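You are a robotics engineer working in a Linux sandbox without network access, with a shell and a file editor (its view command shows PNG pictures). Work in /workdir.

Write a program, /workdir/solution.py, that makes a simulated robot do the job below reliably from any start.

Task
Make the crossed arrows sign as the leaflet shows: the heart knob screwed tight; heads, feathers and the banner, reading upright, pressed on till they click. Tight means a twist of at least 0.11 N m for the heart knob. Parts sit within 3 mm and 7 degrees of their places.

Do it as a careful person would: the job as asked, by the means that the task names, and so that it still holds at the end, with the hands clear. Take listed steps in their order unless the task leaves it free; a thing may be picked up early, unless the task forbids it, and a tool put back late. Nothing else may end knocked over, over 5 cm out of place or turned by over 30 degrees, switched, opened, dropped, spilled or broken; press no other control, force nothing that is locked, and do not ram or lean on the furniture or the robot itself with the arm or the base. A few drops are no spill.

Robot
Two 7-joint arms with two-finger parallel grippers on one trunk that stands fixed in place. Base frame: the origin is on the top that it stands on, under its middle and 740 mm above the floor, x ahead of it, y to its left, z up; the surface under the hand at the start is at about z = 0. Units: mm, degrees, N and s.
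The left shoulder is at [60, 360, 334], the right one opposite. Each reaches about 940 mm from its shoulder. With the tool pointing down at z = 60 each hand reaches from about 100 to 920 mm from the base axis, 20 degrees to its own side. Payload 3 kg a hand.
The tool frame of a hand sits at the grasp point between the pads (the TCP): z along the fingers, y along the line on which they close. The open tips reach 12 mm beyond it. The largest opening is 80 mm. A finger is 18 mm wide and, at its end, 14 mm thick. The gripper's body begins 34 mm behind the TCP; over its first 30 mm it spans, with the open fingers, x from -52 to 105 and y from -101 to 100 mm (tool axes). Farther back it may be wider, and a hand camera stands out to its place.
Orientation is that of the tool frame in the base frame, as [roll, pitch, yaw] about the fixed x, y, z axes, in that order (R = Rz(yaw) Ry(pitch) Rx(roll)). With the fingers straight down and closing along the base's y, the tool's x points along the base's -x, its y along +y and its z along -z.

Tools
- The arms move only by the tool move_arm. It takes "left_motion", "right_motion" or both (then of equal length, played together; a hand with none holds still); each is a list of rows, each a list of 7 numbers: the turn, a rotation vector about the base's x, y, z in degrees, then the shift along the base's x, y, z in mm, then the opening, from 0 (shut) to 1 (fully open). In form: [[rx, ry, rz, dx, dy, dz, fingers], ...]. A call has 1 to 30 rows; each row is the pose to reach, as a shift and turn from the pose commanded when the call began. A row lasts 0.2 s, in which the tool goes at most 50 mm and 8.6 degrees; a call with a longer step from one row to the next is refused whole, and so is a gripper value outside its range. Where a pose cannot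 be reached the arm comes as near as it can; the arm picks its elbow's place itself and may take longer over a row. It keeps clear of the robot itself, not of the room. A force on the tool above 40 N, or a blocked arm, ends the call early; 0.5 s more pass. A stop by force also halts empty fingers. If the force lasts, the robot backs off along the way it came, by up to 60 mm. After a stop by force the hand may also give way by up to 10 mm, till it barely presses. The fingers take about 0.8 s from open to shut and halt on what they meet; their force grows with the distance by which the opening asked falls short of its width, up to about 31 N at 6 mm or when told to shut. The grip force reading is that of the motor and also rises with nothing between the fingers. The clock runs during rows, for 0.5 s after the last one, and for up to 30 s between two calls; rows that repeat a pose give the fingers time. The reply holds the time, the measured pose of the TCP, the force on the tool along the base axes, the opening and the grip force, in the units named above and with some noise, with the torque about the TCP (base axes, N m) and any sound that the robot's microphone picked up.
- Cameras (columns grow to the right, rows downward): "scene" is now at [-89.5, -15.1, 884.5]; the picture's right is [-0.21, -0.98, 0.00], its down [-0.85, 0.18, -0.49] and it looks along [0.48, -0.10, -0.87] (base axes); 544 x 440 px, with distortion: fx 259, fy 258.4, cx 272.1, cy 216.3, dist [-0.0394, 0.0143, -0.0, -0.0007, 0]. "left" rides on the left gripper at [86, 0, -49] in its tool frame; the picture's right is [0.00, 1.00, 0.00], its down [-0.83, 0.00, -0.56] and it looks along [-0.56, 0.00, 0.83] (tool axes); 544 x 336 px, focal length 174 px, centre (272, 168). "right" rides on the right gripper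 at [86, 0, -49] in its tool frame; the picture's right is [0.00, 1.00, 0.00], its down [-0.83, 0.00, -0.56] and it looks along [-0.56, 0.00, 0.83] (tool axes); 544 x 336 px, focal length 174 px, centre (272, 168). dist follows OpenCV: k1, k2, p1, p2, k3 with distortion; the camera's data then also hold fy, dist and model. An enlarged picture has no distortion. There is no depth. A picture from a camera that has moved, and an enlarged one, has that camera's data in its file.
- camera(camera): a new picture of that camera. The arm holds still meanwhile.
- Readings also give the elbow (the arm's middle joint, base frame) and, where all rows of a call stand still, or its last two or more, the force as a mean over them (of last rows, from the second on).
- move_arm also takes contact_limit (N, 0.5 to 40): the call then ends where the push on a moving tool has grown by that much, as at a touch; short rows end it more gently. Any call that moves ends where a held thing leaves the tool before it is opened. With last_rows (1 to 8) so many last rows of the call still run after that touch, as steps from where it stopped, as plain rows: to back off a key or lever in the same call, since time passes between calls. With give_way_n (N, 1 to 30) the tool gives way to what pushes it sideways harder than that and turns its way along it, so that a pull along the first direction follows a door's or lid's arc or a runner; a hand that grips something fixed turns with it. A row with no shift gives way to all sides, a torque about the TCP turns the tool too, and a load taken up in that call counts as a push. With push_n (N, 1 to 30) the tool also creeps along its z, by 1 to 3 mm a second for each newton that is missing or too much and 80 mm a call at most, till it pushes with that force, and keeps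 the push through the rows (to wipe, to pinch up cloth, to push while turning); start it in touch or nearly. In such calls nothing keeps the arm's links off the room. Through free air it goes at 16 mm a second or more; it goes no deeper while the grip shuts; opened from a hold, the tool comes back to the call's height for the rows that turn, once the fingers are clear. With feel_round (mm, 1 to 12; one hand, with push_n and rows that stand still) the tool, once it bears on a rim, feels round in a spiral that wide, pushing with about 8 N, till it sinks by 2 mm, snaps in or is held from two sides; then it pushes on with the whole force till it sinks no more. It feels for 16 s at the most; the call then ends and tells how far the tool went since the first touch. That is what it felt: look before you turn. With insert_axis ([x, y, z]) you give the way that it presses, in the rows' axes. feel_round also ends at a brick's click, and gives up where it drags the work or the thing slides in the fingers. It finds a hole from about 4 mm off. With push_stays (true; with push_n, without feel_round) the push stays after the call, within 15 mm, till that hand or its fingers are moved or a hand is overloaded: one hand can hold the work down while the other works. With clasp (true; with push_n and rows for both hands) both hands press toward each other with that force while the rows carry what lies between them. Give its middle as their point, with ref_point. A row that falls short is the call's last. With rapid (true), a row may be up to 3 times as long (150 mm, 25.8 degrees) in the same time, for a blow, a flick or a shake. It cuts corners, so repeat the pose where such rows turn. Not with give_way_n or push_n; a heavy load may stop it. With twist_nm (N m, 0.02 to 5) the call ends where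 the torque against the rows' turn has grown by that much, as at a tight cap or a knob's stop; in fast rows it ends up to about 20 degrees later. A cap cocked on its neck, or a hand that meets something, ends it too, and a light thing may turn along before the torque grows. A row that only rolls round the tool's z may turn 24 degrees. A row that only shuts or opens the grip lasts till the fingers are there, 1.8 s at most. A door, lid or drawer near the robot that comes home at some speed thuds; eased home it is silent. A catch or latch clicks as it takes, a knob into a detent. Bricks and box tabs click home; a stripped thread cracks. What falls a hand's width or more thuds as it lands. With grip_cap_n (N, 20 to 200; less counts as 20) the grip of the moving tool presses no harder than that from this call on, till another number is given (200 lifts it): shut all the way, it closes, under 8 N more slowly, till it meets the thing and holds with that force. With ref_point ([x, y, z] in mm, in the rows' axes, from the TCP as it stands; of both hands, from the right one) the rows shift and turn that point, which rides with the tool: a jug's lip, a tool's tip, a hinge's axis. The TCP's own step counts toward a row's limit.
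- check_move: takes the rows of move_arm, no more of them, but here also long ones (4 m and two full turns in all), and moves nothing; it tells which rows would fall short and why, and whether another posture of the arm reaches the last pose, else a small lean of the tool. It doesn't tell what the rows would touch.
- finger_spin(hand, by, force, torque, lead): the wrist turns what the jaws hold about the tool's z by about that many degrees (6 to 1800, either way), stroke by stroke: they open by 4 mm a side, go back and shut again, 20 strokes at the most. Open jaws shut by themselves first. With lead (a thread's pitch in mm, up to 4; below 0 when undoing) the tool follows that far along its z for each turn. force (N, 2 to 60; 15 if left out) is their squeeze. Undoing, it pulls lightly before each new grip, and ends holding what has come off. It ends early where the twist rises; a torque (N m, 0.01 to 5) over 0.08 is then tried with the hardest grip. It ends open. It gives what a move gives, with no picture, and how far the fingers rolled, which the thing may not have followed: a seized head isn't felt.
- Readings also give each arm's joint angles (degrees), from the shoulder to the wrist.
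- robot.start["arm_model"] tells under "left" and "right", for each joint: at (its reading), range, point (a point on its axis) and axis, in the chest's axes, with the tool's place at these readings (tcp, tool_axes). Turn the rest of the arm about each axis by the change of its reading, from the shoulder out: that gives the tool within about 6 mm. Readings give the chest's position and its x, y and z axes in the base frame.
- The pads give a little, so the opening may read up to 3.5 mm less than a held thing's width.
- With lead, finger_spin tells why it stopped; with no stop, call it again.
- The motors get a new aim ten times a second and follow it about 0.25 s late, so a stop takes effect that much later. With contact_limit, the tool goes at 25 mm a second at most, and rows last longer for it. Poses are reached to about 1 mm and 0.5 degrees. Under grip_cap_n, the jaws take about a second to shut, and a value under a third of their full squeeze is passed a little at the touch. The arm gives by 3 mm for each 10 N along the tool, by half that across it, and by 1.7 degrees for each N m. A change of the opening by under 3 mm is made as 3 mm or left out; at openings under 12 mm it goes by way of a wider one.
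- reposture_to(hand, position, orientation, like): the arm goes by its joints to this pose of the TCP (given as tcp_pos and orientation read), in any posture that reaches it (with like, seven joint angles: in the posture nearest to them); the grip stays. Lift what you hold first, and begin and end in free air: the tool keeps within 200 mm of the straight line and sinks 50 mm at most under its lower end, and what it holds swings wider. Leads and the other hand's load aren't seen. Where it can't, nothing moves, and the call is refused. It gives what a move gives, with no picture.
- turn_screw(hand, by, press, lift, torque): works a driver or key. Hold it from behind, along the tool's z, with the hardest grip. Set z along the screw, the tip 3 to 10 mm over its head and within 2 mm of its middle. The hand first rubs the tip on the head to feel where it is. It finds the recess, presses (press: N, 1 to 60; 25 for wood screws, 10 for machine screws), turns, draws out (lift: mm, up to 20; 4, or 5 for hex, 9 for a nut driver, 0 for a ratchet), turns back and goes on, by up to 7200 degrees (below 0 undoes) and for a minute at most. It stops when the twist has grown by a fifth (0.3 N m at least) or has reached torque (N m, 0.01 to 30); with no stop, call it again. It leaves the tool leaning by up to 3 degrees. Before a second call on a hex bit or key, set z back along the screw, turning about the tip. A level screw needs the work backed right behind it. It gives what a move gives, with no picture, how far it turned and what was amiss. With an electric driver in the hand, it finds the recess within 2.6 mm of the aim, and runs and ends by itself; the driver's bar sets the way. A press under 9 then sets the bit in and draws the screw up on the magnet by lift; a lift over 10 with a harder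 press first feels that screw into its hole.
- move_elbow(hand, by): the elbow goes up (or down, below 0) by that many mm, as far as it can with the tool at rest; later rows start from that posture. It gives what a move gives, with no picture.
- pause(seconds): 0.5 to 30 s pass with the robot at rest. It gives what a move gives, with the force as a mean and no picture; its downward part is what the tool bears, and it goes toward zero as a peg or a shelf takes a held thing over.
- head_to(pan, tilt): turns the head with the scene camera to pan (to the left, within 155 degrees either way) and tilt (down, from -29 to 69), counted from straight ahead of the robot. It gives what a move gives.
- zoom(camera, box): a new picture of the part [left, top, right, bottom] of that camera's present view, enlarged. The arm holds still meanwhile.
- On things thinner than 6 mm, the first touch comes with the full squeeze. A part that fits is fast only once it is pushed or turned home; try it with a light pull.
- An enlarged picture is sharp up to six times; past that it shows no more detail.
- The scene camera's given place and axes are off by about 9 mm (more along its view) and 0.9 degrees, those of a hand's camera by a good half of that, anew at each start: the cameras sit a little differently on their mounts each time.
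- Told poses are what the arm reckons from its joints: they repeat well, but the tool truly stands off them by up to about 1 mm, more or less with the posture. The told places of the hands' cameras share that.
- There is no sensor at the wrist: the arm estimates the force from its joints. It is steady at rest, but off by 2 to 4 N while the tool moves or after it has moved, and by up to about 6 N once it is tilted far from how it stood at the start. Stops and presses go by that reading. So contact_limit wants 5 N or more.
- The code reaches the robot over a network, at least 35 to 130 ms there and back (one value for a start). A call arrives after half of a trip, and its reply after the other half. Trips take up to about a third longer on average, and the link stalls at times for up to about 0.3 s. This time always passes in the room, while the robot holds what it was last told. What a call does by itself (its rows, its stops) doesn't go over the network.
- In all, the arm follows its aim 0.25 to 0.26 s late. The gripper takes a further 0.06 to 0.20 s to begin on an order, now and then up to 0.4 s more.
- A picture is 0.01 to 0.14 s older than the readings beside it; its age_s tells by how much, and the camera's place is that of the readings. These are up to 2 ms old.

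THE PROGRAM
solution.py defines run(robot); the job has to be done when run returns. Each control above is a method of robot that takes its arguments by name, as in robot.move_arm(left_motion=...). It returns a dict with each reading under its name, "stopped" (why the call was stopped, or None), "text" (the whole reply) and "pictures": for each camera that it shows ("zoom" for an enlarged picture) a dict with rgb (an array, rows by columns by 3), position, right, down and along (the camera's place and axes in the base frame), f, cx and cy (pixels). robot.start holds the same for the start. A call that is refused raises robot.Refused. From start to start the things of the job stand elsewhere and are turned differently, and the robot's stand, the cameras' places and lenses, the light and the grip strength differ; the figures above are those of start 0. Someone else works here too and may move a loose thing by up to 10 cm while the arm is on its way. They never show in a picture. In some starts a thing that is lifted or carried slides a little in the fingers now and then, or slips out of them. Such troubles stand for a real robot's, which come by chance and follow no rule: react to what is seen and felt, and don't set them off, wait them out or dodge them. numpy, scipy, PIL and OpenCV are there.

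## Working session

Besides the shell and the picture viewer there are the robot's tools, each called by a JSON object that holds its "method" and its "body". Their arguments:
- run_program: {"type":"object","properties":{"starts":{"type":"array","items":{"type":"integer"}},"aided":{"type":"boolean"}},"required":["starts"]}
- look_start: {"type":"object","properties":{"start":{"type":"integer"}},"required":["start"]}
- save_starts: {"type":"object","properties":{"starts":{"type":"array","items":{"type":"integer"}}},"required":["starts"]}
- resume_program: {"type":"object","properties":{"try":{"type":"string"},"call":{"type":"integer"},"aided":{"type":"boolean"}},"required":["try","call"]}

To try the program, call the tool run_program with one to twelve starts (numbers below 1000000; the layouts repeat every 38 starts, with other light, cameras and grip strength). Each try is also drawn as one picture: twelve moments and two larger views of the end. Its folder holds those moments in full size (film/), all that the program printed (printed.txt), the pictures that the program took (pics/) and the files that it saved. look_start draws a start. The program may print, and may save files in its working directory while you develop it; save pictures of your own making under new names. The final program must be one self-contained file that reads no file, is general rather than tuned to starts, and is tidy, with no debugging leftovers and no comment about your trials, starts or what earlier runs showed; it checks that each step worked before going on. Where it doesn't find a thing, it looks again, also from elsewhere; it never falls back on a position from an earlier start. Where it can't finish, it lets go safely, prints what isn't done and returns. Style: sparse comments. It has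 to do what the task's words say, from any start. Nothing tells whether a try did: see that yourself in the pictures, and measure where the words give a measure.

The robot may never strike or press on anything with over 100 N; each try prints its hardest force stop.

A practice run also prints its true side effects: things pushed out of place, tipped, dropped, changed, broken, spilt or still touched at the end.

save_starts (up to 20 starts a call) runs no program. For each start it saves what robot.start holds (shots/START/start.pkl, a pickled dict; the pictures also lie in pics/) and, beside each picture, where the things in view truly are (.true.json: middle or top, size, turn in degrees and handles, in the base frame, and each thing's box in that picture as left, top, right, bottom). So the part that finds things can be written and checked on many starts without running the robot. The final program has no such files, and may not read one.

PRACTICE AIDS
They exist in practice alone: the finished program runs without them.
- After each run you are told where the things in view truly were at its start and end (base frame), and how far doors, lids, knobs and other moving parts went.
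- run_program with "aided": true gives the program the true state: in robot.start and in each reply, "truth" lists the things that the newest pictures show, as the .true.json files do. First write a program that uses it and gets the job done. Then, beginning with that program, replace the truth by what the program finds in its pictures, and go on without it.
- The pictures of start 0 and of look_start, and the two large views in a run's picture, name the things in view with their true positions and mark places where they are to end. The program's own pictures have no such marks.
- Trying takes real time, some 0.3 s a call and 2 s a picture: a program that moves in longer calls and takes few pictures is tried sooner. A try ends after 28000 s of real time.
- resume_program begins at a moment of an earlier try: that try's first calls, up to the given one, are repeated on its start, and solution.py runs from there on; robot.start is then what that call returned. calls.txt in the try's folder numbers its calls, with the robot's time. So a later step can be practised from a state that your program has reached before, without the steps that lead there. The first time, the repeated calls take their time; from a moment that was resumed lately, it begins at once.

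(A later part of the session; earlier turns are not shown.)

```bash
cd /workdir; ls dev/src; wc -l dev/src/*.py solution.py; cat dev/src/h_job.py
```

```text
a_geom.py
b_shapes.py
c_fit.py
d_find.py
e_arm.py
f_drive.py
g_look.py
h_job.py
   117 dev/src/a_geom.py
   142 dev/src/b_shapes.py
   148 dev/src/c_fit.py
   123 dev/src/d_find.py
   183 dev/src/e_arm.py
   389 dev/src/f_drive.py
   351 dev/src/g_look.py
   840 dev/src/h_job.py
  2265 solution.py
  4558 total


# ---------------------------------------------------------------- the job

CARRY, HOVER, LOOK, ON_STUD, HOME = 66.0, 47.0, 90.0, 34.5, 32.0
TIGHT = 0.27  # N m: well over the 0.11 asked, as the reading is noisy
UNDERSIDE = [*itertools.product((-20, 20), range(-100, 101, 25), [-35]),
             *itertools.product((-52, 80, 95, 111), (-14, 14), [-49]),
             *itertools.product([-52], (-25, 25), (-90, -130, -170, -210))]


def fingertips(grip, near, far):
    """Points under the fingers, between these distances from the part's sides, in the part's frame."""
    side = lattice((-9, grip.width / 2 + near), (9, grip.width / 2 + far), 3).reshape(-1, 3)
    return apply(flat(grip.pose), np.vstack([side, -side]))


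def alike(a, b):
    """Whether two grips put the fingertips in the same places."""
    return norm(a.pose[:3, 3] - b.pose[:3, 3]) < 5 and abs(a.pose[:3, 1] @ b.pose[:3, 1]) > 0.95


def covers(shape, margin, points):
    within = (points[..., :2] > shape.low - margin) & (points[..., :2] < shape.high + margin)
    return within.all(-1) & (norm(points[..., :2], axis=-1) < shape.radius + margin)


def footprint(shape, margin):
    points = lattice(shape.low - margin + 1, shape.high + margin, 6)
    return points[covers(shape, margin, points)]


class Job(Bench):
    def __init__(self, robot):
        super().__init__(robot)
        self.knob = next(part for part in self.parts if part.shape is KNOB)
        self.held, self.facing, self.twists = None, None, [0.0]

    # Planning.

    def seating(self, part, grip_pose, goal):
        """The hand's poses from above a part's seat down to it; for the knob, on into its first quarter turn."""
        T = goal @ grip_pose
        turns = (-30, -60, -90) if part.shape is KNOB else ()
        return [raised(T, CARRY - goal[2, 3]), T, *[about(T, goal[:3, 3], angle) for angle in turns]]

    def seat_costs(self, part, goal):
        return {(arm, i): self.sign.doubts[part, arm, i] + arm.ease(*self.seating(part, grip.pose, goal))
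                if not part.fallen else 0.0
                for arm in self.arms for i, grip in enumerate(part.grips) if grip.mounts}

    def cramped(self, T, part=None):
        """Whether a tilted hand hangs low over something. It may hang lower for a part that was out of reach."""
        low, least = apply(T, UNDERSIDE), 15 if part and part.doubts['reach'] else 28
        over_sign = norm(low[:, :2] - self.sign.pose[:2, 3], axis=1) < 135
        return ((low[:, 2] < least) & ~self.room.bare(low) | (low[:, 2] < 45) & over_sign).any()

    def fitted(self, part, pose, grip):
        """The grip, set so high that the fingertips clear what the part lies on; None if they can't."""
        if not pose[2, 3]:
            return grip
        tips = apply(levelled(pose), fingertips(grip, 2, 20))
        floor = [apply(pose, (*grip.pose[:2, 3], 0))[2]]
        for other in (self.sign, *self.parts):
            if other is not part and other.pose is not None:
                tops = other.shape.height_at(apply(inv(other.pose), tips))
                floor.extend(tops[tops > 0] + other.pose[2, 3])
        lift = max(0, max(floor) + 2 + tip_depth(0) - grip.pose[2, 3] - floor[0])
        if grip.tilt or grip.way or lift > (5 if part.shape.height < 12 else 9):
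            return None
        return grip._replace(pose=raised(grip.pose, lift + floor[0] - pose[2, 3]), mounts=False)

    def grasps(self, part, pose, extra, count=6):
        """The few easiest ways to take a part from this pose; extra gives what each costs afterwards."""
        candidates, options = [], []
        for (arm, i), cost in extra.items():
            grip = self.fitted(part, pose, part.grips[i])
            if grip is None or cost == np.inf:
                continue
            T = levelled(pose) @ grip.pose
            way = [pose @ step for step in grip.way] or [T]
            if any(self.cramped(step, part) for step in way):
                continue
            if pose is part.pose:
                cost += part.doubts[arm, i] + part.doubts[arm] + part.doubts[arm, 'way'] + 8 * part.doubts[i]
                cost += min(1.0, max(apart(arm.pose, arm.above(T, LOOK))) / 100)
                cost += 0 if pose[2, 3] else 6 * (1 - self.room.bare(apply(pose, fingertips(grip, 8, 20))).mean())
            cost += arm.handicap + abs(grip.tilt) / 15 + norm(grip.pose[:2, 3]) / 40 + 0.5 * (not grip.mounts)
            candidates.append((cost, arm, i, way))
        for cost, arm, i, way in sorted(candidates, key=first):
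            if len(options) == count and cost > options[-1][0]:
                break
            cost += arm.ease(*way[::-1], *arm.ascent(way[0], LOOK))
            options = sorted(options + [(cost, arm, i)] * bool(cost < np.inf), key=first)[:count]
        return options

    def any_grasps(self, part, pose, count):
        lifting = [i for i, grip in enumerate(part.grips) if not grip.way]
        return self.grasps(part, pose, dict.fromkeys(itertools.product(self.arms, lifting), 0.0), count)

    def haul(self, part, pose, arm, i, spot=None):
        """The posture from which to take a part, and whether it can then be kept level up to the spot or its seat."""
        grip = self.fitted(part, pose, part.grips[i])
        T = levelled(pose) @ grip.pose
        if part.fallen and spot is None:
            way = [pose @ step for step in grip.way]
            run = arm.thread([*arm.ascent(T, LOOK)[::-1], *way, *arm.ascent(way[-1], LOOK)], None, 30)[1]
            return run and run[0], bool(run)
        lift = [arm.above(T, LOOK), arm.above(T, 45), T, *arm.ascent(T, CARRY - pose[2, 3])]
        if spot is None:
            last = self.seating(part, grip.pose, part.goal())
        else:
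            last = [raised(spot @ grip.pose, CARRY), spot @ grip.pose]
        arm.chain.load(part.shape, inv(grip.pose))
        level = arm.course(lift, last)[1]
        run = level or arm.thread(lift)[1]
        arm.chain.load()
        return run and run[0], bool(level)

    def spots(self, part, arm, grip, start, seats=None):
        """Bare places near start to lay a part down; with seats, only those from which it can be mounted with ease."""
        points, misses = np.vstack([footprint(part.shape, 22), fingertips(grip, 15, 27)]), 0
        places = lattice((120, -760), (480, 340), 40).reshape(-1, 3)
        poses = [(norm(place[:2] - start[:2, 3]) + abs(turn), frame(*place, heading(start) + turn))
                 for place in places if self.room.bare(place) for turn in (0, 45, -45, 90, -90)]
        for _, pose in sorted(poses, key=first):
            T = pose @ grip.pose
            if not self.room.bare(apply(pose, points)).all() or self.cramped(T) or arm.ease(raised(T, CARRY), T) > 4:
                continue
            grasps = self.grasps(part, pose, seats) if seats else []
            onward = [way for cost, *way in grasps if cost < min(seats.values()) + 4.5]
            if not seats or onward and (misses > 25 or any(self.haul(part, pose, *way)[1] for way in onward[:2])):
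                yield pose
            elif onward and not part.fallen:
                misses += 1

    def plan(self, part, seats):
        """Which arm and grip take the part, in which posture, and where it is laid down first if need be."""
        ways = [(np.inf, None)]

        def consider(cost, arm, i, spot):
            like, level = self.haul(part, part.pose, arm, i, spot)
            if like is not None:
                ways.append((cost + 12 * (not level), (arm, i, like, spot)))
                ways.sort(key=first)

        for cost, arm, i in [] if part.pose[2, 3] else self.grasps(part, part.pose, seats):
            if cost < ways[0][0]:
                consider(cost, arm, i, None)
        detour = min(seats.values()) + 6 + 4 * part.relays
        for cost, arm, i in self.any_grasps(part, part.pose, 4) if detour < ways[0][0] else []:
            if cost + detour < ways[0][0]:
                for spot in itertools.islice(self.spots(part, arm, part.grips[i], part.pose, seats), 5):
                    consider(cost + detour, arm, i, spot)
                    if ways[0][0] <= cost + detour:
                        break
        return ways[0][1]

    def easing(self, part):
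        """By how much to turn the sign so that a part's seat is easy to reach; mostly not at all."""
        waiting = [other for other in self.parts if not other.placed and other is not part]

        def cost(other, angle):
            return min(self.seat_costs(other, about(other.goal(), self.sign.pose[:2, 3], angle)).values())

        def total(angle):
            bother = (0.7 + abs(angle) / 300 + self.sign.doubts[part]) * bool(angle)
            return cost(part, angle) + bother + 0.25 * sum(min(cost(other, angle), 2) for other in waiting)

        return 0 if cost(part, 0) < 1.4 else min(sorted(range(-180, 180, 30), key=abs), key=total)

    def nudges(self, part):
        """Pushes with the shut fingertips that bring a part to where it can be gripped; the best first."""
        tips = np.array(list(itertools.product((-9, 9), (-14, 0, 14), (12, 6, 0, -6))))
        options, best = [], np.inf
        for length, bearing in itertools.product((30, 60, 100), range(0, 360, 30)):
            along = frame(*part.pose[:2, 3], 0, bearing)
            shifts = [along @ frame(length * share) @ inv(along) for share in (0.33, 0.67, 1)]
            swept = np.vstack([apply(shift @ part.pose, footprint(part.shape, 6)) for shift in shifts])
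            if best < length / 30 + 4 or self.crowded(part, swept).mean() > 0.02:
                continue
            body, ways = apply(inv(along) @ part.pose, part.shape.surface(2)), []
            for arm, yaw, tilt in itertools.product(self.arms, range(0, 360, 45), (0, -27, 20, 48)):
                hand = tool(0, 0, 2.5 + tip_depth(tilt), yaw, tilt)
                low = apply(hand, tips)
                low = low[low[:, 2] < part.shape.height + 3]
                rear = body[np.abs(body[:, 1]) < np.abs(low[:, 1]).max() + 3, 0].min()
                start = along @ frame(rear - low[:, 0].max() - 4)
                way = [start @ hand, *[shift @ start @ hand for shift in shifts]]
                if not self.crowded(part, apply(start, low)).any() and not any(self.cramped(T, part) for T in way):
                    cost = arm.ease(*arm.ascent(way[0], LOOK)[::-1], *way) + arm.handicap + abs(tilt) / 15
                    ways.append((cost + part.doubts[arm, bearing] + length / 30, arm, bearing, way))
            cost, *way = min(ways, key=first, default=(np.inf,))
            for after, _, _ in self.any_grasps(part, shifts[-1] @ part.pose, 1) if cost < best else []:
                print('   option', length, bearing, way[0].side, round(cost, 1), round(after, 1))  # DEBUG
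                options.append((cost + after, *way))
                best = min(best, cost + after)
        return sorted(options, key=first)

    def crowded(self, part, points):
        """Which of the points have something other than this part on them."""
        return ~self.room.bare(points) & ~covers(part.shape, 12, apply(inv(part.pose), points))

    # Handling.

    def approach(self, arm, T, *onward):
        """Takes the hand to where it looks down on the pose T, in a posture that suits T and the poses after it."""
        run = arm.thread([*arm.ascent(T, LOOK)[::-1], T, *onward], None, 30)[1]
        self.use(arm).travel(arm.above(T, LOOK), run and run[0])

    def nudge(self, part):
        """Slides a part over the table to where the hand can take it."""
        part.doubts['nudges'] += 1
        for _, arm, bearing, way in self.nudges(part)[:1]:
            if not arm.calibrated:
                return self.calibrate(arm)
            part.doubts[arm, bearing] += 3
            before = part.pose
            self.approach(arm, *way)
            if not self.observe(arm, part):
                return self.search(part)
            if max(apart(before, part.pose)) > 3:
                return None
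            arm.grip(0)
            arm.go(*arm.ascent(way[0], LOOK)[1::-1])
            if arm.lower(way[0], 1.5) < 2:
                part.seen_closely = False
                arm.glide(*way[1:], speed=4, contact_limit=8)
                part.pose = frame(*(arm.pose - way[0])[:2, 3]) @ part.pose
                print('   slid', part.name, xyz(part.pose), arm.force)  # DEBUG
                arm.go(between(arm.aim, way[0], 4 / max(4, apart(arm.aim, way[0])[0])), speed=4)
            arm.rise(LOOK + 14)
            return self.observe(arm, part)
        part.doubts['reach'] += 1
        for arm in self.tour(part):
            self.observe(arm, part)
        raise Trouble(f'the {part.name} is out of reach')

    def awkwardness(self, pose):
        """How hard it is to turn the knob of the sign in this pose."""
        hands = [tool(*pose[:2, 3], 60, yaw) for yaw in range(0, 360, 45)]
        return min(np.mean([min(arm.ease(T), 12) for T in hands]) for arm in self.arms)

    def pull_sign(self):
        """Drags the sign by a mounted shaft to where it is easier to work on."""
        sign, area = self.sign, apply(self.sign.pose, footprint(SIGN, 5))
        sign.doubts['pulls'] += 1
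        shifts = [frame(x, y) for length in (45, 80) for x, y in arc(0, 0, length, n=8)]
        shift = min(shifts, key=lambda S: self.awkwardness(S @ sign.pose) + norm(S[:2, 3]) / 100
                    + 60 * self.crowded(sign, apply(S, area)).mean())
        ways = [(cost + arm.ease(shift @ shaft.pose @ shaft.grips[i].pose), arm, shaft, i)
                for shaft in self.parts[:2] if shaft.done for cost, arm, i in self.any_grasps(shaft, shaft.pose, 4)]
        cost, arm, shaft, i = min(ways, key=first, default=(np.inf, None, None, None))
        if cost == np.inf:
            raise Trouble('the sign cannot be pulled')
        if not arm.calibrated:
            return self.calibrate(arm)
        T = shaft.pose @ shaft.grips[i].pose
        self.approach(arm, T, shift @ T)
        sign.seen_closely = False
        if self.refine(sign, [arm.picture()]):
            self.take(arm, shaft, i)
            before = arm.pose
            try:
                arm.glide(shift @ arm.aim, speed=4, contact_limit=15)
            finally:
                self.put(sign, flat(arm.pose @ inv(before) @ sign.pose))
            print('   pulled', shaft.name, i, xyz(shift), xyz(sign.pose), arm.force)  # DEBUG
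            self.let_go()

    def take(self, arm, part, i):
        grip = self.fitted(part, part.pose, part.grips[i])
        part.doubts[arm, i] += 3
        part.doubts[arm] += 1
        if grip is None:
            raise Trouble(f'the fingers have no room beside the {part.name}')
< truncated lines 296-549 >
... arm.thread([*arm.ascent(T, LOOK)[::-1], *self.spin(T, turn)], None, 22)[0]
            return ease + angle / turn + arm.handicap + knob.doubts[arm, i]

        mounting = [i for i, grip in enumerate(knob.grips) if grip.mounts]
        shares = angle / np.arange(1, 2 + abs(angle) // 70)
        costs = {way: cost(*way) for way in itertools.product(self.arms, mounting, shares)}
        arm, i, turn = min(costs, key=costs.get)
        if costs[arm, i, turn] == np.inf:
            raise Trouble('the knob is out of reach')
        if not arm.calibrated:
            return self.calibrate(arm)
        knob.doubts[arm, i] += 2.5
        grip, before = knob.grips[i], knob.pose
        self.approach(arm, *self.spin(knob.pose @ grip.pose, turn))
        if not self.refine(self.sign, [arm.picture()]):
            return self.search(self.sign)
        self.knob_height(arm, knob)
        if apart(before, knob.pose)[1] > 20:
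            return None
        arm.grip(70)
        arm.go(raised(knob.pose @ grip.pose, 30))
        if arm.lower(knob.pose @ grip.pose, 1.5) > 2:
            raise Trouble('something is in the way beside the knob')
        self.clasp(arm, knob, grip)
        return turn

    def spin(self, T, angle):
        return [about(T, self.knob.pose[:2, 3], turn) for turn in np.linspace(0, angle, int(abs(angle) / 31) + 2)]

    def turn_sign(self, goal):
        """Turns the sign to this heading by its tight knob, just clear of the table so that the knob takes no twist."""
        sign, knob = self.sign, self.knob
        for _ in range(5):
            if not sign.seen_closely:
                self.search(sign)
            angle = wrap(goal - heading(sign.pose))
            if abs(angle) < 15:
                return knob.doubts.clear()
            turn = self.seize(knob, angle)
            if not turn:
                continue
            arm, sign.seen_closely = self.held[0], False
            twist = heading(inv(sign.pose) @ knob.pose)  # DEBUG
            before, poses = arm.pose, self.spin(raised(arm.aim, 6), turn)
            while len(poses) > 1 and arm.thread(poses, arm.joints, 25)[1] is None:
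                poses.pop()
            try:
                arm.follow(poses, 12)
                print('   lifted', arm.force, arm.pose[2, 3] - before[2, 3], arm.width, len(poses))  # DEBUG
                arm.lower(at_height(arm.aim, before[2, 3]), 1.5)
            finally:
                self.put(sign, flat(arm.pose @ inv(before) @ sign.pose))
            self.let_go(20)
            expected = sign.pose  # DEBUG
            self.observe(arm, sign)
            print('   turned', round(angle), round(turn), sign.seen_closely, xyz(inv(expected) @ sign.pose), 'knob was %.1f' % twist)  # DEBUG

    def screw(self, knob):
        """Turns the held knob home, stroke by stroke, bearing down so that the sign stays put."""
        arm, push, twists = self.held[0], 10, self.twists

        def rising():
            twists.append(arm.moment[2])
            last = twists[-2:] - np.median(twists)
            return last[-1] > 0.26 or last.mean() > 0.17 or arm.pose[2, 3] < 52

        tight = len(twists) > 1 and self.resists(arm) and self.drags(arm, knob)
        for _ in range(40):
            if tight:
                break
            push = min(20, push + 4 * (self.track(arm, knob) > 5))
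            poses = self.stroke(arm, knob, arm.aim, arm.joints)
            if not poses:
                self.regrip(arm, knob)
                poses = self.stroke(arm, knob, arm.aim, arm.joints)
            try:
                stopped = arm.follow([arm.aim, *poses], 8, rising, push)
                print('    turn', len(poses), np.round(np.array(twists[-len(poses) - 1:]) * 100), arm.force, arm.joints.round())  # DEBUG
                tight = stopped and self.resists(arm) and self.drags(arm, knob)
            except Trouble:
                pass
        else:
            raise Trouble('the knob does not get tight')
        self.let_go(20)
        self.sign.seen_closely = self.refine(self.sign, [arm.picture()])
        if self.knob_height(arm, knob) > HOME + 1.5:
            raise Trouble('the knob is not yet down')
        knob.pose, knob.done = at_height(knob.pose, HOME), True
        knob.doubts.clear()

    def stroke(self, arm, knob, T, start):
        """The poses through which the hand can turn the knob from T. They lie close where the heart stands upright."""
        T, turned = tool(*T[:3, 3], heading(T) + 180), heading(inv(self.sign.pose) @ knob.pose)
        angles = sorted((turned - mark) % 360 for mark in (-20, -10, -4, 2, *range(45, 360, 45)))
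        poses = [T] + [about(T, knob.pose[:2, 3], -angle) for angle in angles if 3 < angle < 290]
        return next((poses[1:n] for n in range(len(poses), 1, -1) if arm.thread(poses[:n], start, 8)[0] < np.inf), [])

    def resists(self, arm):
        """Turns the held knob on by a few degrees, till it is plain whether it takes a firm twist."""
        twists, idle, axis = [], np.median(self.twists), (arm.pose @ self.in_hand)[:2, 3]

        def firm():
            return len(twists) > 2 and np.mean(twists[-3:]) > TIGHT

        def plain():
            twists.append(arm.moment[2] - idle)
            return firm() or len(twists) > 2 and np.mean(twists) < 0.13

        arm.follow([about(arm.aim, axis, -angle) for angle in (1.5, 3, 4.5, 7, 10, 14)], 8, plain, 15)
        print('    twist', np.round(np.array(twists) * 100), arm.force, arm.width)  # DEBUG
        return firm()

    def drags(self, arm, knob):
        """Whether the sign turns along with the held knob once the hand no longer bears down."""
        self.track(arm, knob)
        arm.follow([about(arm.aim, knob.pose[:2, 3], -angle) for angle in (0, 3.5, 7)], 8, push=2)
        return self.track(arm, knob) > 3

    def track(self, arm, knob):
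        """Finds the sign under the held knob; returns how far it has turned along."""
        self.check_grip()
        held, view = arm.pose @ self.in_hand, arm.picture()
        held, before = frame(*held[:2, 3], ON_STUD, heading(held)), frame(*held[:2, 3], 0, heading(self.sign.pose))
        shafts = [(part.shape, part.colour, part.seat) for part in self.parts if part.shape in SHAFTS]
        self.put(self.sign, sign_turn(before, [view], shafts, (-100, 12)))
        knob.pose = held
        if not self.refine(self.sign, [view], reach=6.0) or arm.pose[2, 3] < 52:
            self.sign.seen_closely = False
            raise Trouble('the sign is not under the knob as it should be')
        knob.pose = held
        print('    track', xyz(inv(self.sign.pose) @ held)[[0, 1, 5]], 'along %.1f' % heading(inv(self.sign.pose) @ before))  # DEBUG
        return heading(inv(self.sign.pose) @ before)

    def regrip(self, arm, knob):
        """Lets go of the knob, turns the hand back and grips it again."""
        arm.unload()
        knob.pose = at_height(knob.pose, ON_STUD)
        self.release(78)
        options = []
        for grip in (grip for grip in knob.grips if grip.mounts):
            T = knob.pose @ grip.pose
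            back = (heading(T) - heading(arm.pose) + 45) % 360 - 45
            shares = np.linspace(0, 1, int(abs(back) / 70) + 2)[1:]
            way = [between(arm.pose, about(T, T[:2, 3], -back), share) for share in shares]
            way = [about(W, W[:2, 3], back * share) for W, share in zip(way, shares)]
            cost, run = arm.thread(way, arm.joints, 13)
            if run:
                options.append((len(self.stroke(arm, knob, T, run[-1])), -cost, grip, way))
        length, _, grip, way = max(options, key=lambda option: option[:2], default=(0, 0, None, None))
        if not length:
            raise Trouble('the knob cannot be turned from here')
        if arm.follow(way, 13):
            raise Trouble('the hand met something beside the knob')
        view = arm.picture(apply(knob.pose, KNOB.corners * 1.4))
        seen, score = fit(KNOB, knob.pose, [view], (2, 2, 3, 0.1, 0.1, 5), reach=4)
        print('      knob', xyz(inv(knob.pose) @ seen), round(score, 2))  # DEBUG
        if score < 0.6:
            raise Trouble('the knob is not where it was left')
        if norm((seen - knob.pose)[:2, 3]) > 2.5 or abs(heading(inv(knob.pose) @ seen)) > 4:
            knob.pose = frame(*seen[:2, 3], ON_STUD, heading(seen))
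            arm.go(knob.pose @ grip.pose, speed=8)
        self.clasp(arm, knob, grip)

    # The whole.

    def advance(self, part):
        """Does the next thing that the part needs."""
        if self.held:
            return self.recover()
        if not self.sign.seen_closely:
            vantages = [] if self.sign.pose is None else self.vantages(self.sign.pose[:2, 3], 190)
            if vantages and not vantages[0][0].calibrated:
                return self.calibrate(vantages[0][0])
            return self.search(self.sign)
        if self.facing is None:
            self.facing = heading(self.sign.pose)
        if self.parts[0].done and self.sign.doubts['pulls'] < 3 and self.awkwardness(self.sign.pose) > 4:
            return self.pull_sign()
        if part.pose is None:
            return self.search(part)
        if part.placed:
            return self.seize(part, -90) and self.screw(part) if part is self.knob else self.press(part)
        angle = self.knob.done and not part.pose[2, 3] and self.easing(part)
        if angle:
            self.sign.doubts[part] += 0.5
            return self.turn_sign(heading(self.sign.pose) + angle)
        seats = self.seat_costs(part, part.goal())
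        stuck = sum(part.doubts[arm] for arm in self.arms) > 2 + 2 * part.doubts['nudges']
        way = None if stuck else self.plan(part, seats)
        if way is None:
            if not part.seen_closely:
                return self.search(part)
            if min(seats.values()) == np.inf:
                raise Trouble(f'the seat of the {part.name} is out of reach')
            return self.nudge(part)
        arm, i, like, spot = way
        if not arm.calibrated:
            return self.calibrate(arm)
        T = arm.above(levelled(part.pose) @ part.grips[i].pose, LOOK)
        before, shape, known = part.pose, part.shape, part.seen_closely
        if not known or max(apart(arm.pose, T)) > 30 or np.abs(arm.joints - like).max() > 50:
            part.doubts.update({(arm, i): 4, (arm, 'way'): 3})
            self.use(arm).travel(T, like)
            astray = strides(like[None], arm.joints)[0, 0] > 50
            part.doubts.subtract({(arm, i): 2 if astray else 4, (arm, 'way'): 3})
            if not self.observe(arm, part):
                return self.search(part)
            if not known or astray or part.placed or part.shape is not shape or max(apart(before, part.pose)) > 8:
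                return
        self.take(arm, part, i)
        if part.fallen and spot is None:
            return self.right()
        self.lift()
        if spot is None:
            self.sign.doubts[part, arm, i] += 2.5
            self.attach()
        else:
            part.relays += 1
            self.lay(itertools.chain([spot], itertools.islice(self.spots(part, arm, part.grips[i], spot, seats), 3)))

    def put_down(self):
        arm, part, grip = self.held
        arm.rise(CARRY + grip.pose[2, 3], 8)
        self.lay(itertools.islice(self.spots(part, arm, grip, arm.pose @ self.in_hand), 40))

    def aloft(self):
        arm, part, grip = self.held
        return arm.width > 5 and arm.pose[2, 3] > grip.pose[2, 3] + 5 and not part.placed

    def recover(self):
        """Frees the hands after a step went wrong: what is held is laid on bare table, or else set down where it is."""
        for _ in range(3):
            if self.held and self.aloft():
                self.attempt(self.put_down)
        if self.held:
            arm, part, grip = self.held
            part.dropped |= arm.width < grip.width - 8 or self.aloft()
            if self.aloft():
                self.attempt(arm.lower, at_height(arm.pose, grip.pose[2, 3]))
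            self.let_go()
        for arm in self.arms:
            if arm.pose[2, 3] < LOOK:
                arm.unload()
                arm.rise(LOOK + 14, 10)

    def attempt(self, step, *arguments):
        """Runs a step. False if it went wrong."""
        try:
            step(*arguments)
        except Exception as trouble:
            print(f'Setback: {trouble}.')
            print('      at', self.robot.n, [f'{f.name}:{f.lineno}' for f in _tb.extract_tb(trouble.__traceback__)][1:])  # DEBUG
            return False
        return True

    def complete(self, part):
        """Works on a part till it is on; gives up after several setbacks."""
        setbacks = 0
        part.done or print('==', part.name, 'call', self.robot.n)  # DEBUG
        for _ in range(60):
            if part.done or setbacks > 11:
                break
            if not self.attempt(self.advance, part):
                setbacks += 1
                self.attempt(self.recover)
        return part.done

    def review(self):
        """Looks the sign over from up to three sides; what is not seen in its place counts as not done."""
        for part in self.parts:
            if part.done and part is not self.knob:
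                part.pose = part.goal()
        unseen = [part for part in self.parts if part.done and part.shape not in SHAFTS]
        for arm in self.tour(self.sign):
            if self.observe(arm, self.sign):
                unseen = [part for part in unseen if not self.sits(arm, part)]
            if not unseen:
                break
        for part in unseen:
            part.done = False

    def sits(self, arm, part):
        view = arm.picture(apply(part.pose, part.shape.corners * 1.3))
        T, score = fit(part.shape, part.pose, [view], (1.5, 1.5, 1, 0.5, 1, 2), self.cover(part), 4)
        print('   review', part.name, xyz(inv(part.goal()) @ T), round(score, 2))  # DEBUG
        return score > 0.55 and part.in_place(T)

    def work(self):
        self.attempt(self.survey, [self.sign, *self.parts])
        for _ in range(2):
            if not all(self.complete(part) or part.placed for part in self.parts):
                break
            for _ in range(3):
                turned = self.knob.done and abs(wrap(heading(self.sign.pose) - self.facing)) > 25
                if turned and not self.attempt(self.turn_sign, self.facing):
                    self.attempt(self.recover)
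            if self.attempt(self.review) and all(part.done for part in self.parts):
                break

    def withdraw(self):
        self.attempt(self.recover)
        for arm in sorted(self.arms, key=lambda arm: np.allclose(arm.joints, arm.parked, atol=1)):
            self.attempt(arm.park)


def run(robot):
    job = Job(robot)
    job.work()
    job.withdraw()
    undone = [part.name for part in job.parts if not part.done]
    print(f'Not done: {", ".join(undone)}.' if undone else 'The sign is finished.')
```

```bash
cd /workdir; sed -n 292,552p dev/src/h_job.py
```

```text
        """Whether the banner's words lie as expected. Notes it if they are hidden underneath."""
        if part.shape is not BANNER:
            return True
        words, was_down = lettering(part.pose, view), part.face_down
        part.face_down = part.dropped and abs(words) < 0.25
        print('   words', round(words, 2))  # DEBUG
        return part.face_down == was_down and (was_down or words > 0)

    def lift(self):
        arm, part, grip = self.held
        if not part.pose[2, 3]:
            self.room.note(apply(part.pose, lattice(part.shape.low, part.shape.high, 2)), True)
        arm.chain.load(part.shape, self.in_hand)
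        arm.go(*arm.ascent(levelled(part.pose) @ grip.pose, CARRY - part.pose[2, 3]), speed=12)
        part.doubts.clear()

    def right(self):
        """Turns the held part back the way it belongs."""
        arm, part, grip = self.held
        arm.glide(*[part.pose @ step for step in grip.way[1:]], speed=4, contact_limit=15)
        print('   rolled', xyz(arm.pose), arm.force, arm.width)  # DEBUG
        self.let_go()
        part.shape, part.face_down = part.upright, False

    def clasp(self, arm, part, grip):
        arm.grip(0)
        self.held, self.in_hand = (arm, part, grip), inv(grip.pose)
        self.check_grip()

    def check_grip(self):
        arm, part, grip = self.held
        if abs(arm.width + 1 - grip.width) > (3.5 if grip.mounts else 8):
            raise Trouble(f'the {part.name} is not held as it should be')

    def weigh_up(self, views):
        """Measures how the held part lies in the hand."""
        arm, part, grip = self.held
        self.check_grip()
        roll = 0.7 if part is self.knob else 0.1
        for spread, reach in (((2, 1, 1, roll, 2, 1), 3.0), ((8, 2, 4, 4 * roll, 10, 3), 8.0)):
            T, score = fit(part.shape, arm.pose @ self.in_hand, views, spread, self.cover(part), reach)
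            print('      held', xyz(grip.pose @ inv(arm.pose) @ T), round(score, 2))  # DEBUG
            mm, degrees = apart(T @ grip.pose, arm.pose)
            if score > 0.55 and mm < 12 and degrees < 12:
                self.in_hand = inv(arm.pose) @ T
                return
        raise Trouble(f'the {part.name} has slid too far in the fingers')

    def release(self, opening):
        arm = self.held[0]
        arm.grip(opening)
        arm.chain.load()
        self.held = None

    def let_go(self, clearance=10):
        """Opens the hand where it is and lifts it clear."""
        arm, part, grip = self.held
        part.pose, part.seen_closely = arm.pose @ self.in_hand, False
        if not part.placed:
            part.pose = flat(part.pose)
        self.attempt(arm.unload)
        self.release(max(arm.width, grip.width) + clearance)
        arm.go(raised(arm.aim, 22), speed=6)
        arm.rise(arm.pose[2, 3] + LOOK - 22)

    def vacant(self, spot):
        """Checks by eye that a spot under the held part is still bare."""
        arm, part, _ = self.held
        before = self.room.table.copy()
        view, points = arm.picture(), apply(spot, footprint(part.shape, 5))
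        seen = points[~view.hidden(points, [(part.shape, raised(arm.pose @ self.in_hand, dz)) for dz in (-4, 0, 4)])]
        taken = seen[~self.room.bare(seen)]
        self.room.table |= before
        if len(taken) > 0.15 * len(points):
            self.room.note(taken, False)
        return len(taken) <= 0.15 * len(points)

    def lay(self, spots):
        """Lays the held part on the first of these spots that it can get to, carried level if that can be done."""
        arm, part, _ = self.held
        for carry, options in zip((arm.carry, arm.hoist), itertools.tee(spots)):
            for spot in options:
                T = spot @ inv(self.in_hand)
                free = self.room.bare(apply(spot, footprint(part.shape, 5))).mean() > 0.85
                if free and carry(raised(T, CARRY), T) and self.vacant(spot):
                    arm.go(raised(T, 30))
                    arm.lower(raised(T, -0.3))
                    return self.let_go()
        raise Trouble(f'there is no room to lay down the {part.name}')

    # Mounting.

    def line_up(self):
        """Brings the held part exactly over its seat, going by pictures that show both."""
        arm, part, _ = self.held
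        for _ in range(4):
            way = self.seating(part, inv(self.in_hand), part.goal())
            if not (arm.carry(*way) or arm.hoist(*way)):
                raise Trouble(f'the {arm.side} arm cannot bring the {part.name} to its seat')
            self.check_grip()
            if self.refine(self.sign, [arm.picture()], reach=6.0, load=[(part.shape, arm.pose @ self.in_hand)]):
                break
            arm.rise(210)
            if not self.observe(arm, self.sign):
                self.sign.seen_closely = False
                raise Trouble('the sign is no longer there')
        views, seen = [arm.lens], False
        for attempt in range(5):
            near = part.shape.corners[np.abs(part.shape.corners[:, 0]) < 50]
            seat = apply(part.goal(), np.c_[box(-50, 50, -25, 25), np.zeros(4)])
            views = [arm.picture()] * bool(attempt) + views[:not attempt]
            views.append(arm.picture([*seat, *apply(arm.pose @ self.in_hand, near)]))
            self.weigh_up(views)
            load = [(part.shape, arm.pose @ self.in_hand)]
            seen |= self.refine(self.sign, views, (2, 2, 0.5, 0.1, 0.1, 1), 3.0, load)
            seen |= part.host.placed and self.refine(part.host, views, (0.7, 0.7, 0.3, 0.1, 0.1, 0.7), 1.5, load)
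            if not seen:
                raise Trouble(f'the seat of the {part.name} is not to be seen')
            goal = flat(part.goal(), HOVER)
            T = goal @ inv(self.in_hand)
            print('    off', xyz(inv(goal) @ arm.pose @ self.in_hand))  # DEBUG
            if max(apart(arm.pose, T)) < 1.8:
                return at_height(goal, self.height(part)) @ inv(self.in_hand)
            arm.go(T, speed=8)
        raise Trouble(f'the {part.name} could not be lined up')

    def height(self, part):
        return part.seat[2, 3] + (self.height(part.host) if part.host.host else 0)

    def insert(self, arm, part, T, radius):
        """Lowers the held part into its seat, and tries round about where it lands on something. True once it is on."""
        limit, height = 6 if part.shape in (HEAD, FEATHER, BANNER) else 2.5, HOVER - self.height(part)
        ring = arc(0, 0, radius * (0.6 if part.shape in SHAFTS else 1), n=int(4.5 * radius))
        for x, y in [(0, 0), *ring]:
            arm.go(frame(x, y, height) @ T, speed=4)
            short = arm.lower(frame(x, y, -0.5) @ T)
            print('    short', round(short, 2), arm.force, xyz(inv(T) @ arm.pose), arm.joints[3])  # DEBUG
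            if short < limit:
                return True
            arm.unload()
            height = min(short + 5, HOVER - self.height(part))
            arm.go(at_height(arm.aim, T[2, 3] + height), speed=4)
        return False

    def attach(self):
        arm, part, _ = self.held
        clicks = arm.clicks
        for radius in (1.2, 2.1, 1.2):
            T = self.line_up()
            if self.insert(arm, part, T, radius):
                break
            arm.go(raised(T, CARRY - self.height(part)), speed=8)
        else:
            raise Trouble(f'the {part.name} does not go on')
        part.pose, part.placed = arm.pose @ self.in_hand, True
        if part.shape is KNOB:
            gentle_start = [about(arm.aim, part.pose[:2, 3], -angle) for angle in (0, 1, 2, 4, 7, 12)]
            arm.follow(gentle_start, 8, push=12)
            return self.screw(part)
        for force in (8,) if part.shape in SHAFTS else (18, 30):
            if arm.clicks == clicks:
                arm.push(force)
        print('    push', arm.force, xyz(inv(T) @ arm.pose))  # DEBUG
        part.done = arm.clicks > clicks and part.shape not in SHAFTS
        if part.dropped and not part.done and part.shape in (HEAD, FEATHER):
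            part.placed, part.face_down = False, True
            arm.unload()
            arm.go(raised(T, HOVER - self.height(part)), speed=3)
            raise Trouble(f'the {part.name} does not click, so it has landed face down')
        self.let_go()
        part.pose = part.goal()
        self.confirm(arm, part)

    def confirm(self, arm, part):
        """Checks by eye that the part sits in its place. A shaft is done once it lies flat there."""
        views = [arm.picture(), arm.picture(apply(part.pose, part.shape.corners * 1.3))]
        self.sign.seen_closely = self.refine(self.sign, views)
        there = self.refine(part, views, (1.5, 1.5, 1, 0.5, 1, 2)) and part.in_place(part.pose)
        if not there and not part.done:
            part.pose, part.placed, part.seen_closely = flat(part.pose), False, False
            raise Trouble(f'the {part.name} does not sit right')
        if part.shape in SHAFTS:
            part.done = part.pose[2, 3] < self.height(part) + 3 and abs(part.pose[2, 0]) < 0.025
        if part.done:
            part.pose, part.slack = flat(part.pose if there else part.goal(), self.height(part)), 8

    def press(self, part):
        """Presses a part that stands in its place home with the shut fingertips."""
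        hands = {(arm, yaw): tool(part.spot, 0, part.shape.slabs[0][2] + 12, yaw)
                 for arm in self.arms for yaw in range(0, 360, 30)}
        costs = {(arm, yaw): arm.ease(part.pose @ T, *arm.ascent(part.pose @ T, LOOK)) + arm.handicap
                 + part.doubts[arm, yaw] for (arm, yaw), T in hands.items()}
        key = min(costs, key=costs.get)
        if costs[key] < np.inf:
            arm, local = key[0], hands[key]
            if not arm.calibrated:
                return self.calibrate(arm)
            part.doubts[key] += 2
            self.approach(arm, part.pose @ local)
            if not self.refine(self.sign, [arm.picture()]):
                return self.search(self.sign)
            self.confirm(arm, part)
            T, clicks = flat(part.pose, self.height(part)) @ local, arm.clicks
            arm.grip(0)
            arm.go(raised(T, 18))
            arm.lower(raised(T, -0.5))
            arm.push(10 if part.shape in SHAFTS else 30, 3)
            proud = arm.pose[2, 3] - T[2, 3]
            print('    press', proud, arm.force)  # DEBUG
            part.done = part.shape not in SHAFTS and (arm.clicks > clicks or proud < 0.3)
            arm.unload()
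            arm.go(raised(T, 15), speed=15)
            arm.rise(T[2, 3] + LOOK)
            self.confirm(arm, part)
        if not part.done:
            part.placed = part.shape not in SHAFTS or sum(part.doubts.values()) < 3
            raise Trouble(f'the {part.name} is not pressed home')

    def knob_height(self, arm, knob):
        """Measures how the knob stands on the stud."""
        centred = frame(*self.sign.pose[:2, 3], ON_STUD)
        views = [arm.picture(apply(centred, KNOB.corners * 1.5))]
        guess = self.match(knob, KNOB, centred, views, 0.2)[0]
        T, score = fit(KNOB, guess, views, (2, 2, 4, 0.3, 0.3, 4), self.cover(knob), 3)
        print('    on stud', xyz(inv(self.sign.pose) @ T), round(score, 2))  # DEBUG
        if score < 0.7 or not knob.in_place(T):
            knob.placed = knob.seen_closely = knob.done
            raise Trouble('the knob is not on the stud')
        knob.pose = flat(T, HOME if knob.done else ON_STUD)
        return T[2, 3]

    def seize(self, knob, angle):
        """Grips the knob on its stud, ready to turn it by this angle or a share of it, which it returns.

        Returns nothing if something else had to be done first.
        """
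        def cost(arm, i, turn):
            T = knob.pose @ knob.grips[i].pose
            ease = arm.thread([*arm.ascent(T, LOOK)[::-1], *self.spin(T, turn)], None, 22)[0]
            return ease + angle / turn + arm.handicap + knob.doubts[arm, i]

        mounting = [i for i, grip in enumerate(knob.grips) if grip.mounts]
        shares = angle / np.arange(1, 2 + abs(angle) // 70)
        costs = {way: cost(*way) for way in itertools.product(self.arms, mounting, shares)}
        arm, i, turn = min(costs, key=costs.get)
        if costs[arm, i, turn] == np.inf:
            raise Trouble('the knob is out of reach')
        if not arm.calibrated:
            return self.calibrate(arm)
        knob.doubts[arm, i] += 2.5
        grip, before = knob.grips[i], knob.pose
        self.approach(arm, *self.spin(knob.pose @ grip.pose, turn))
        if not self.refine(self.sign, [arm.picture()]):
            return self.search(self.sign)
        self.knob_height(arm, knob)
        if apart(before, knob.pose)[1] > 20:
            return None
        arm.grip(70)
        arm.go(raised(knob.pose @ grip.pose, 30))
        if arm.lower(knob.pose @ grip.pose, 1.5) > 2:
            raise Trouble('something is in the way beside the knob')
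```

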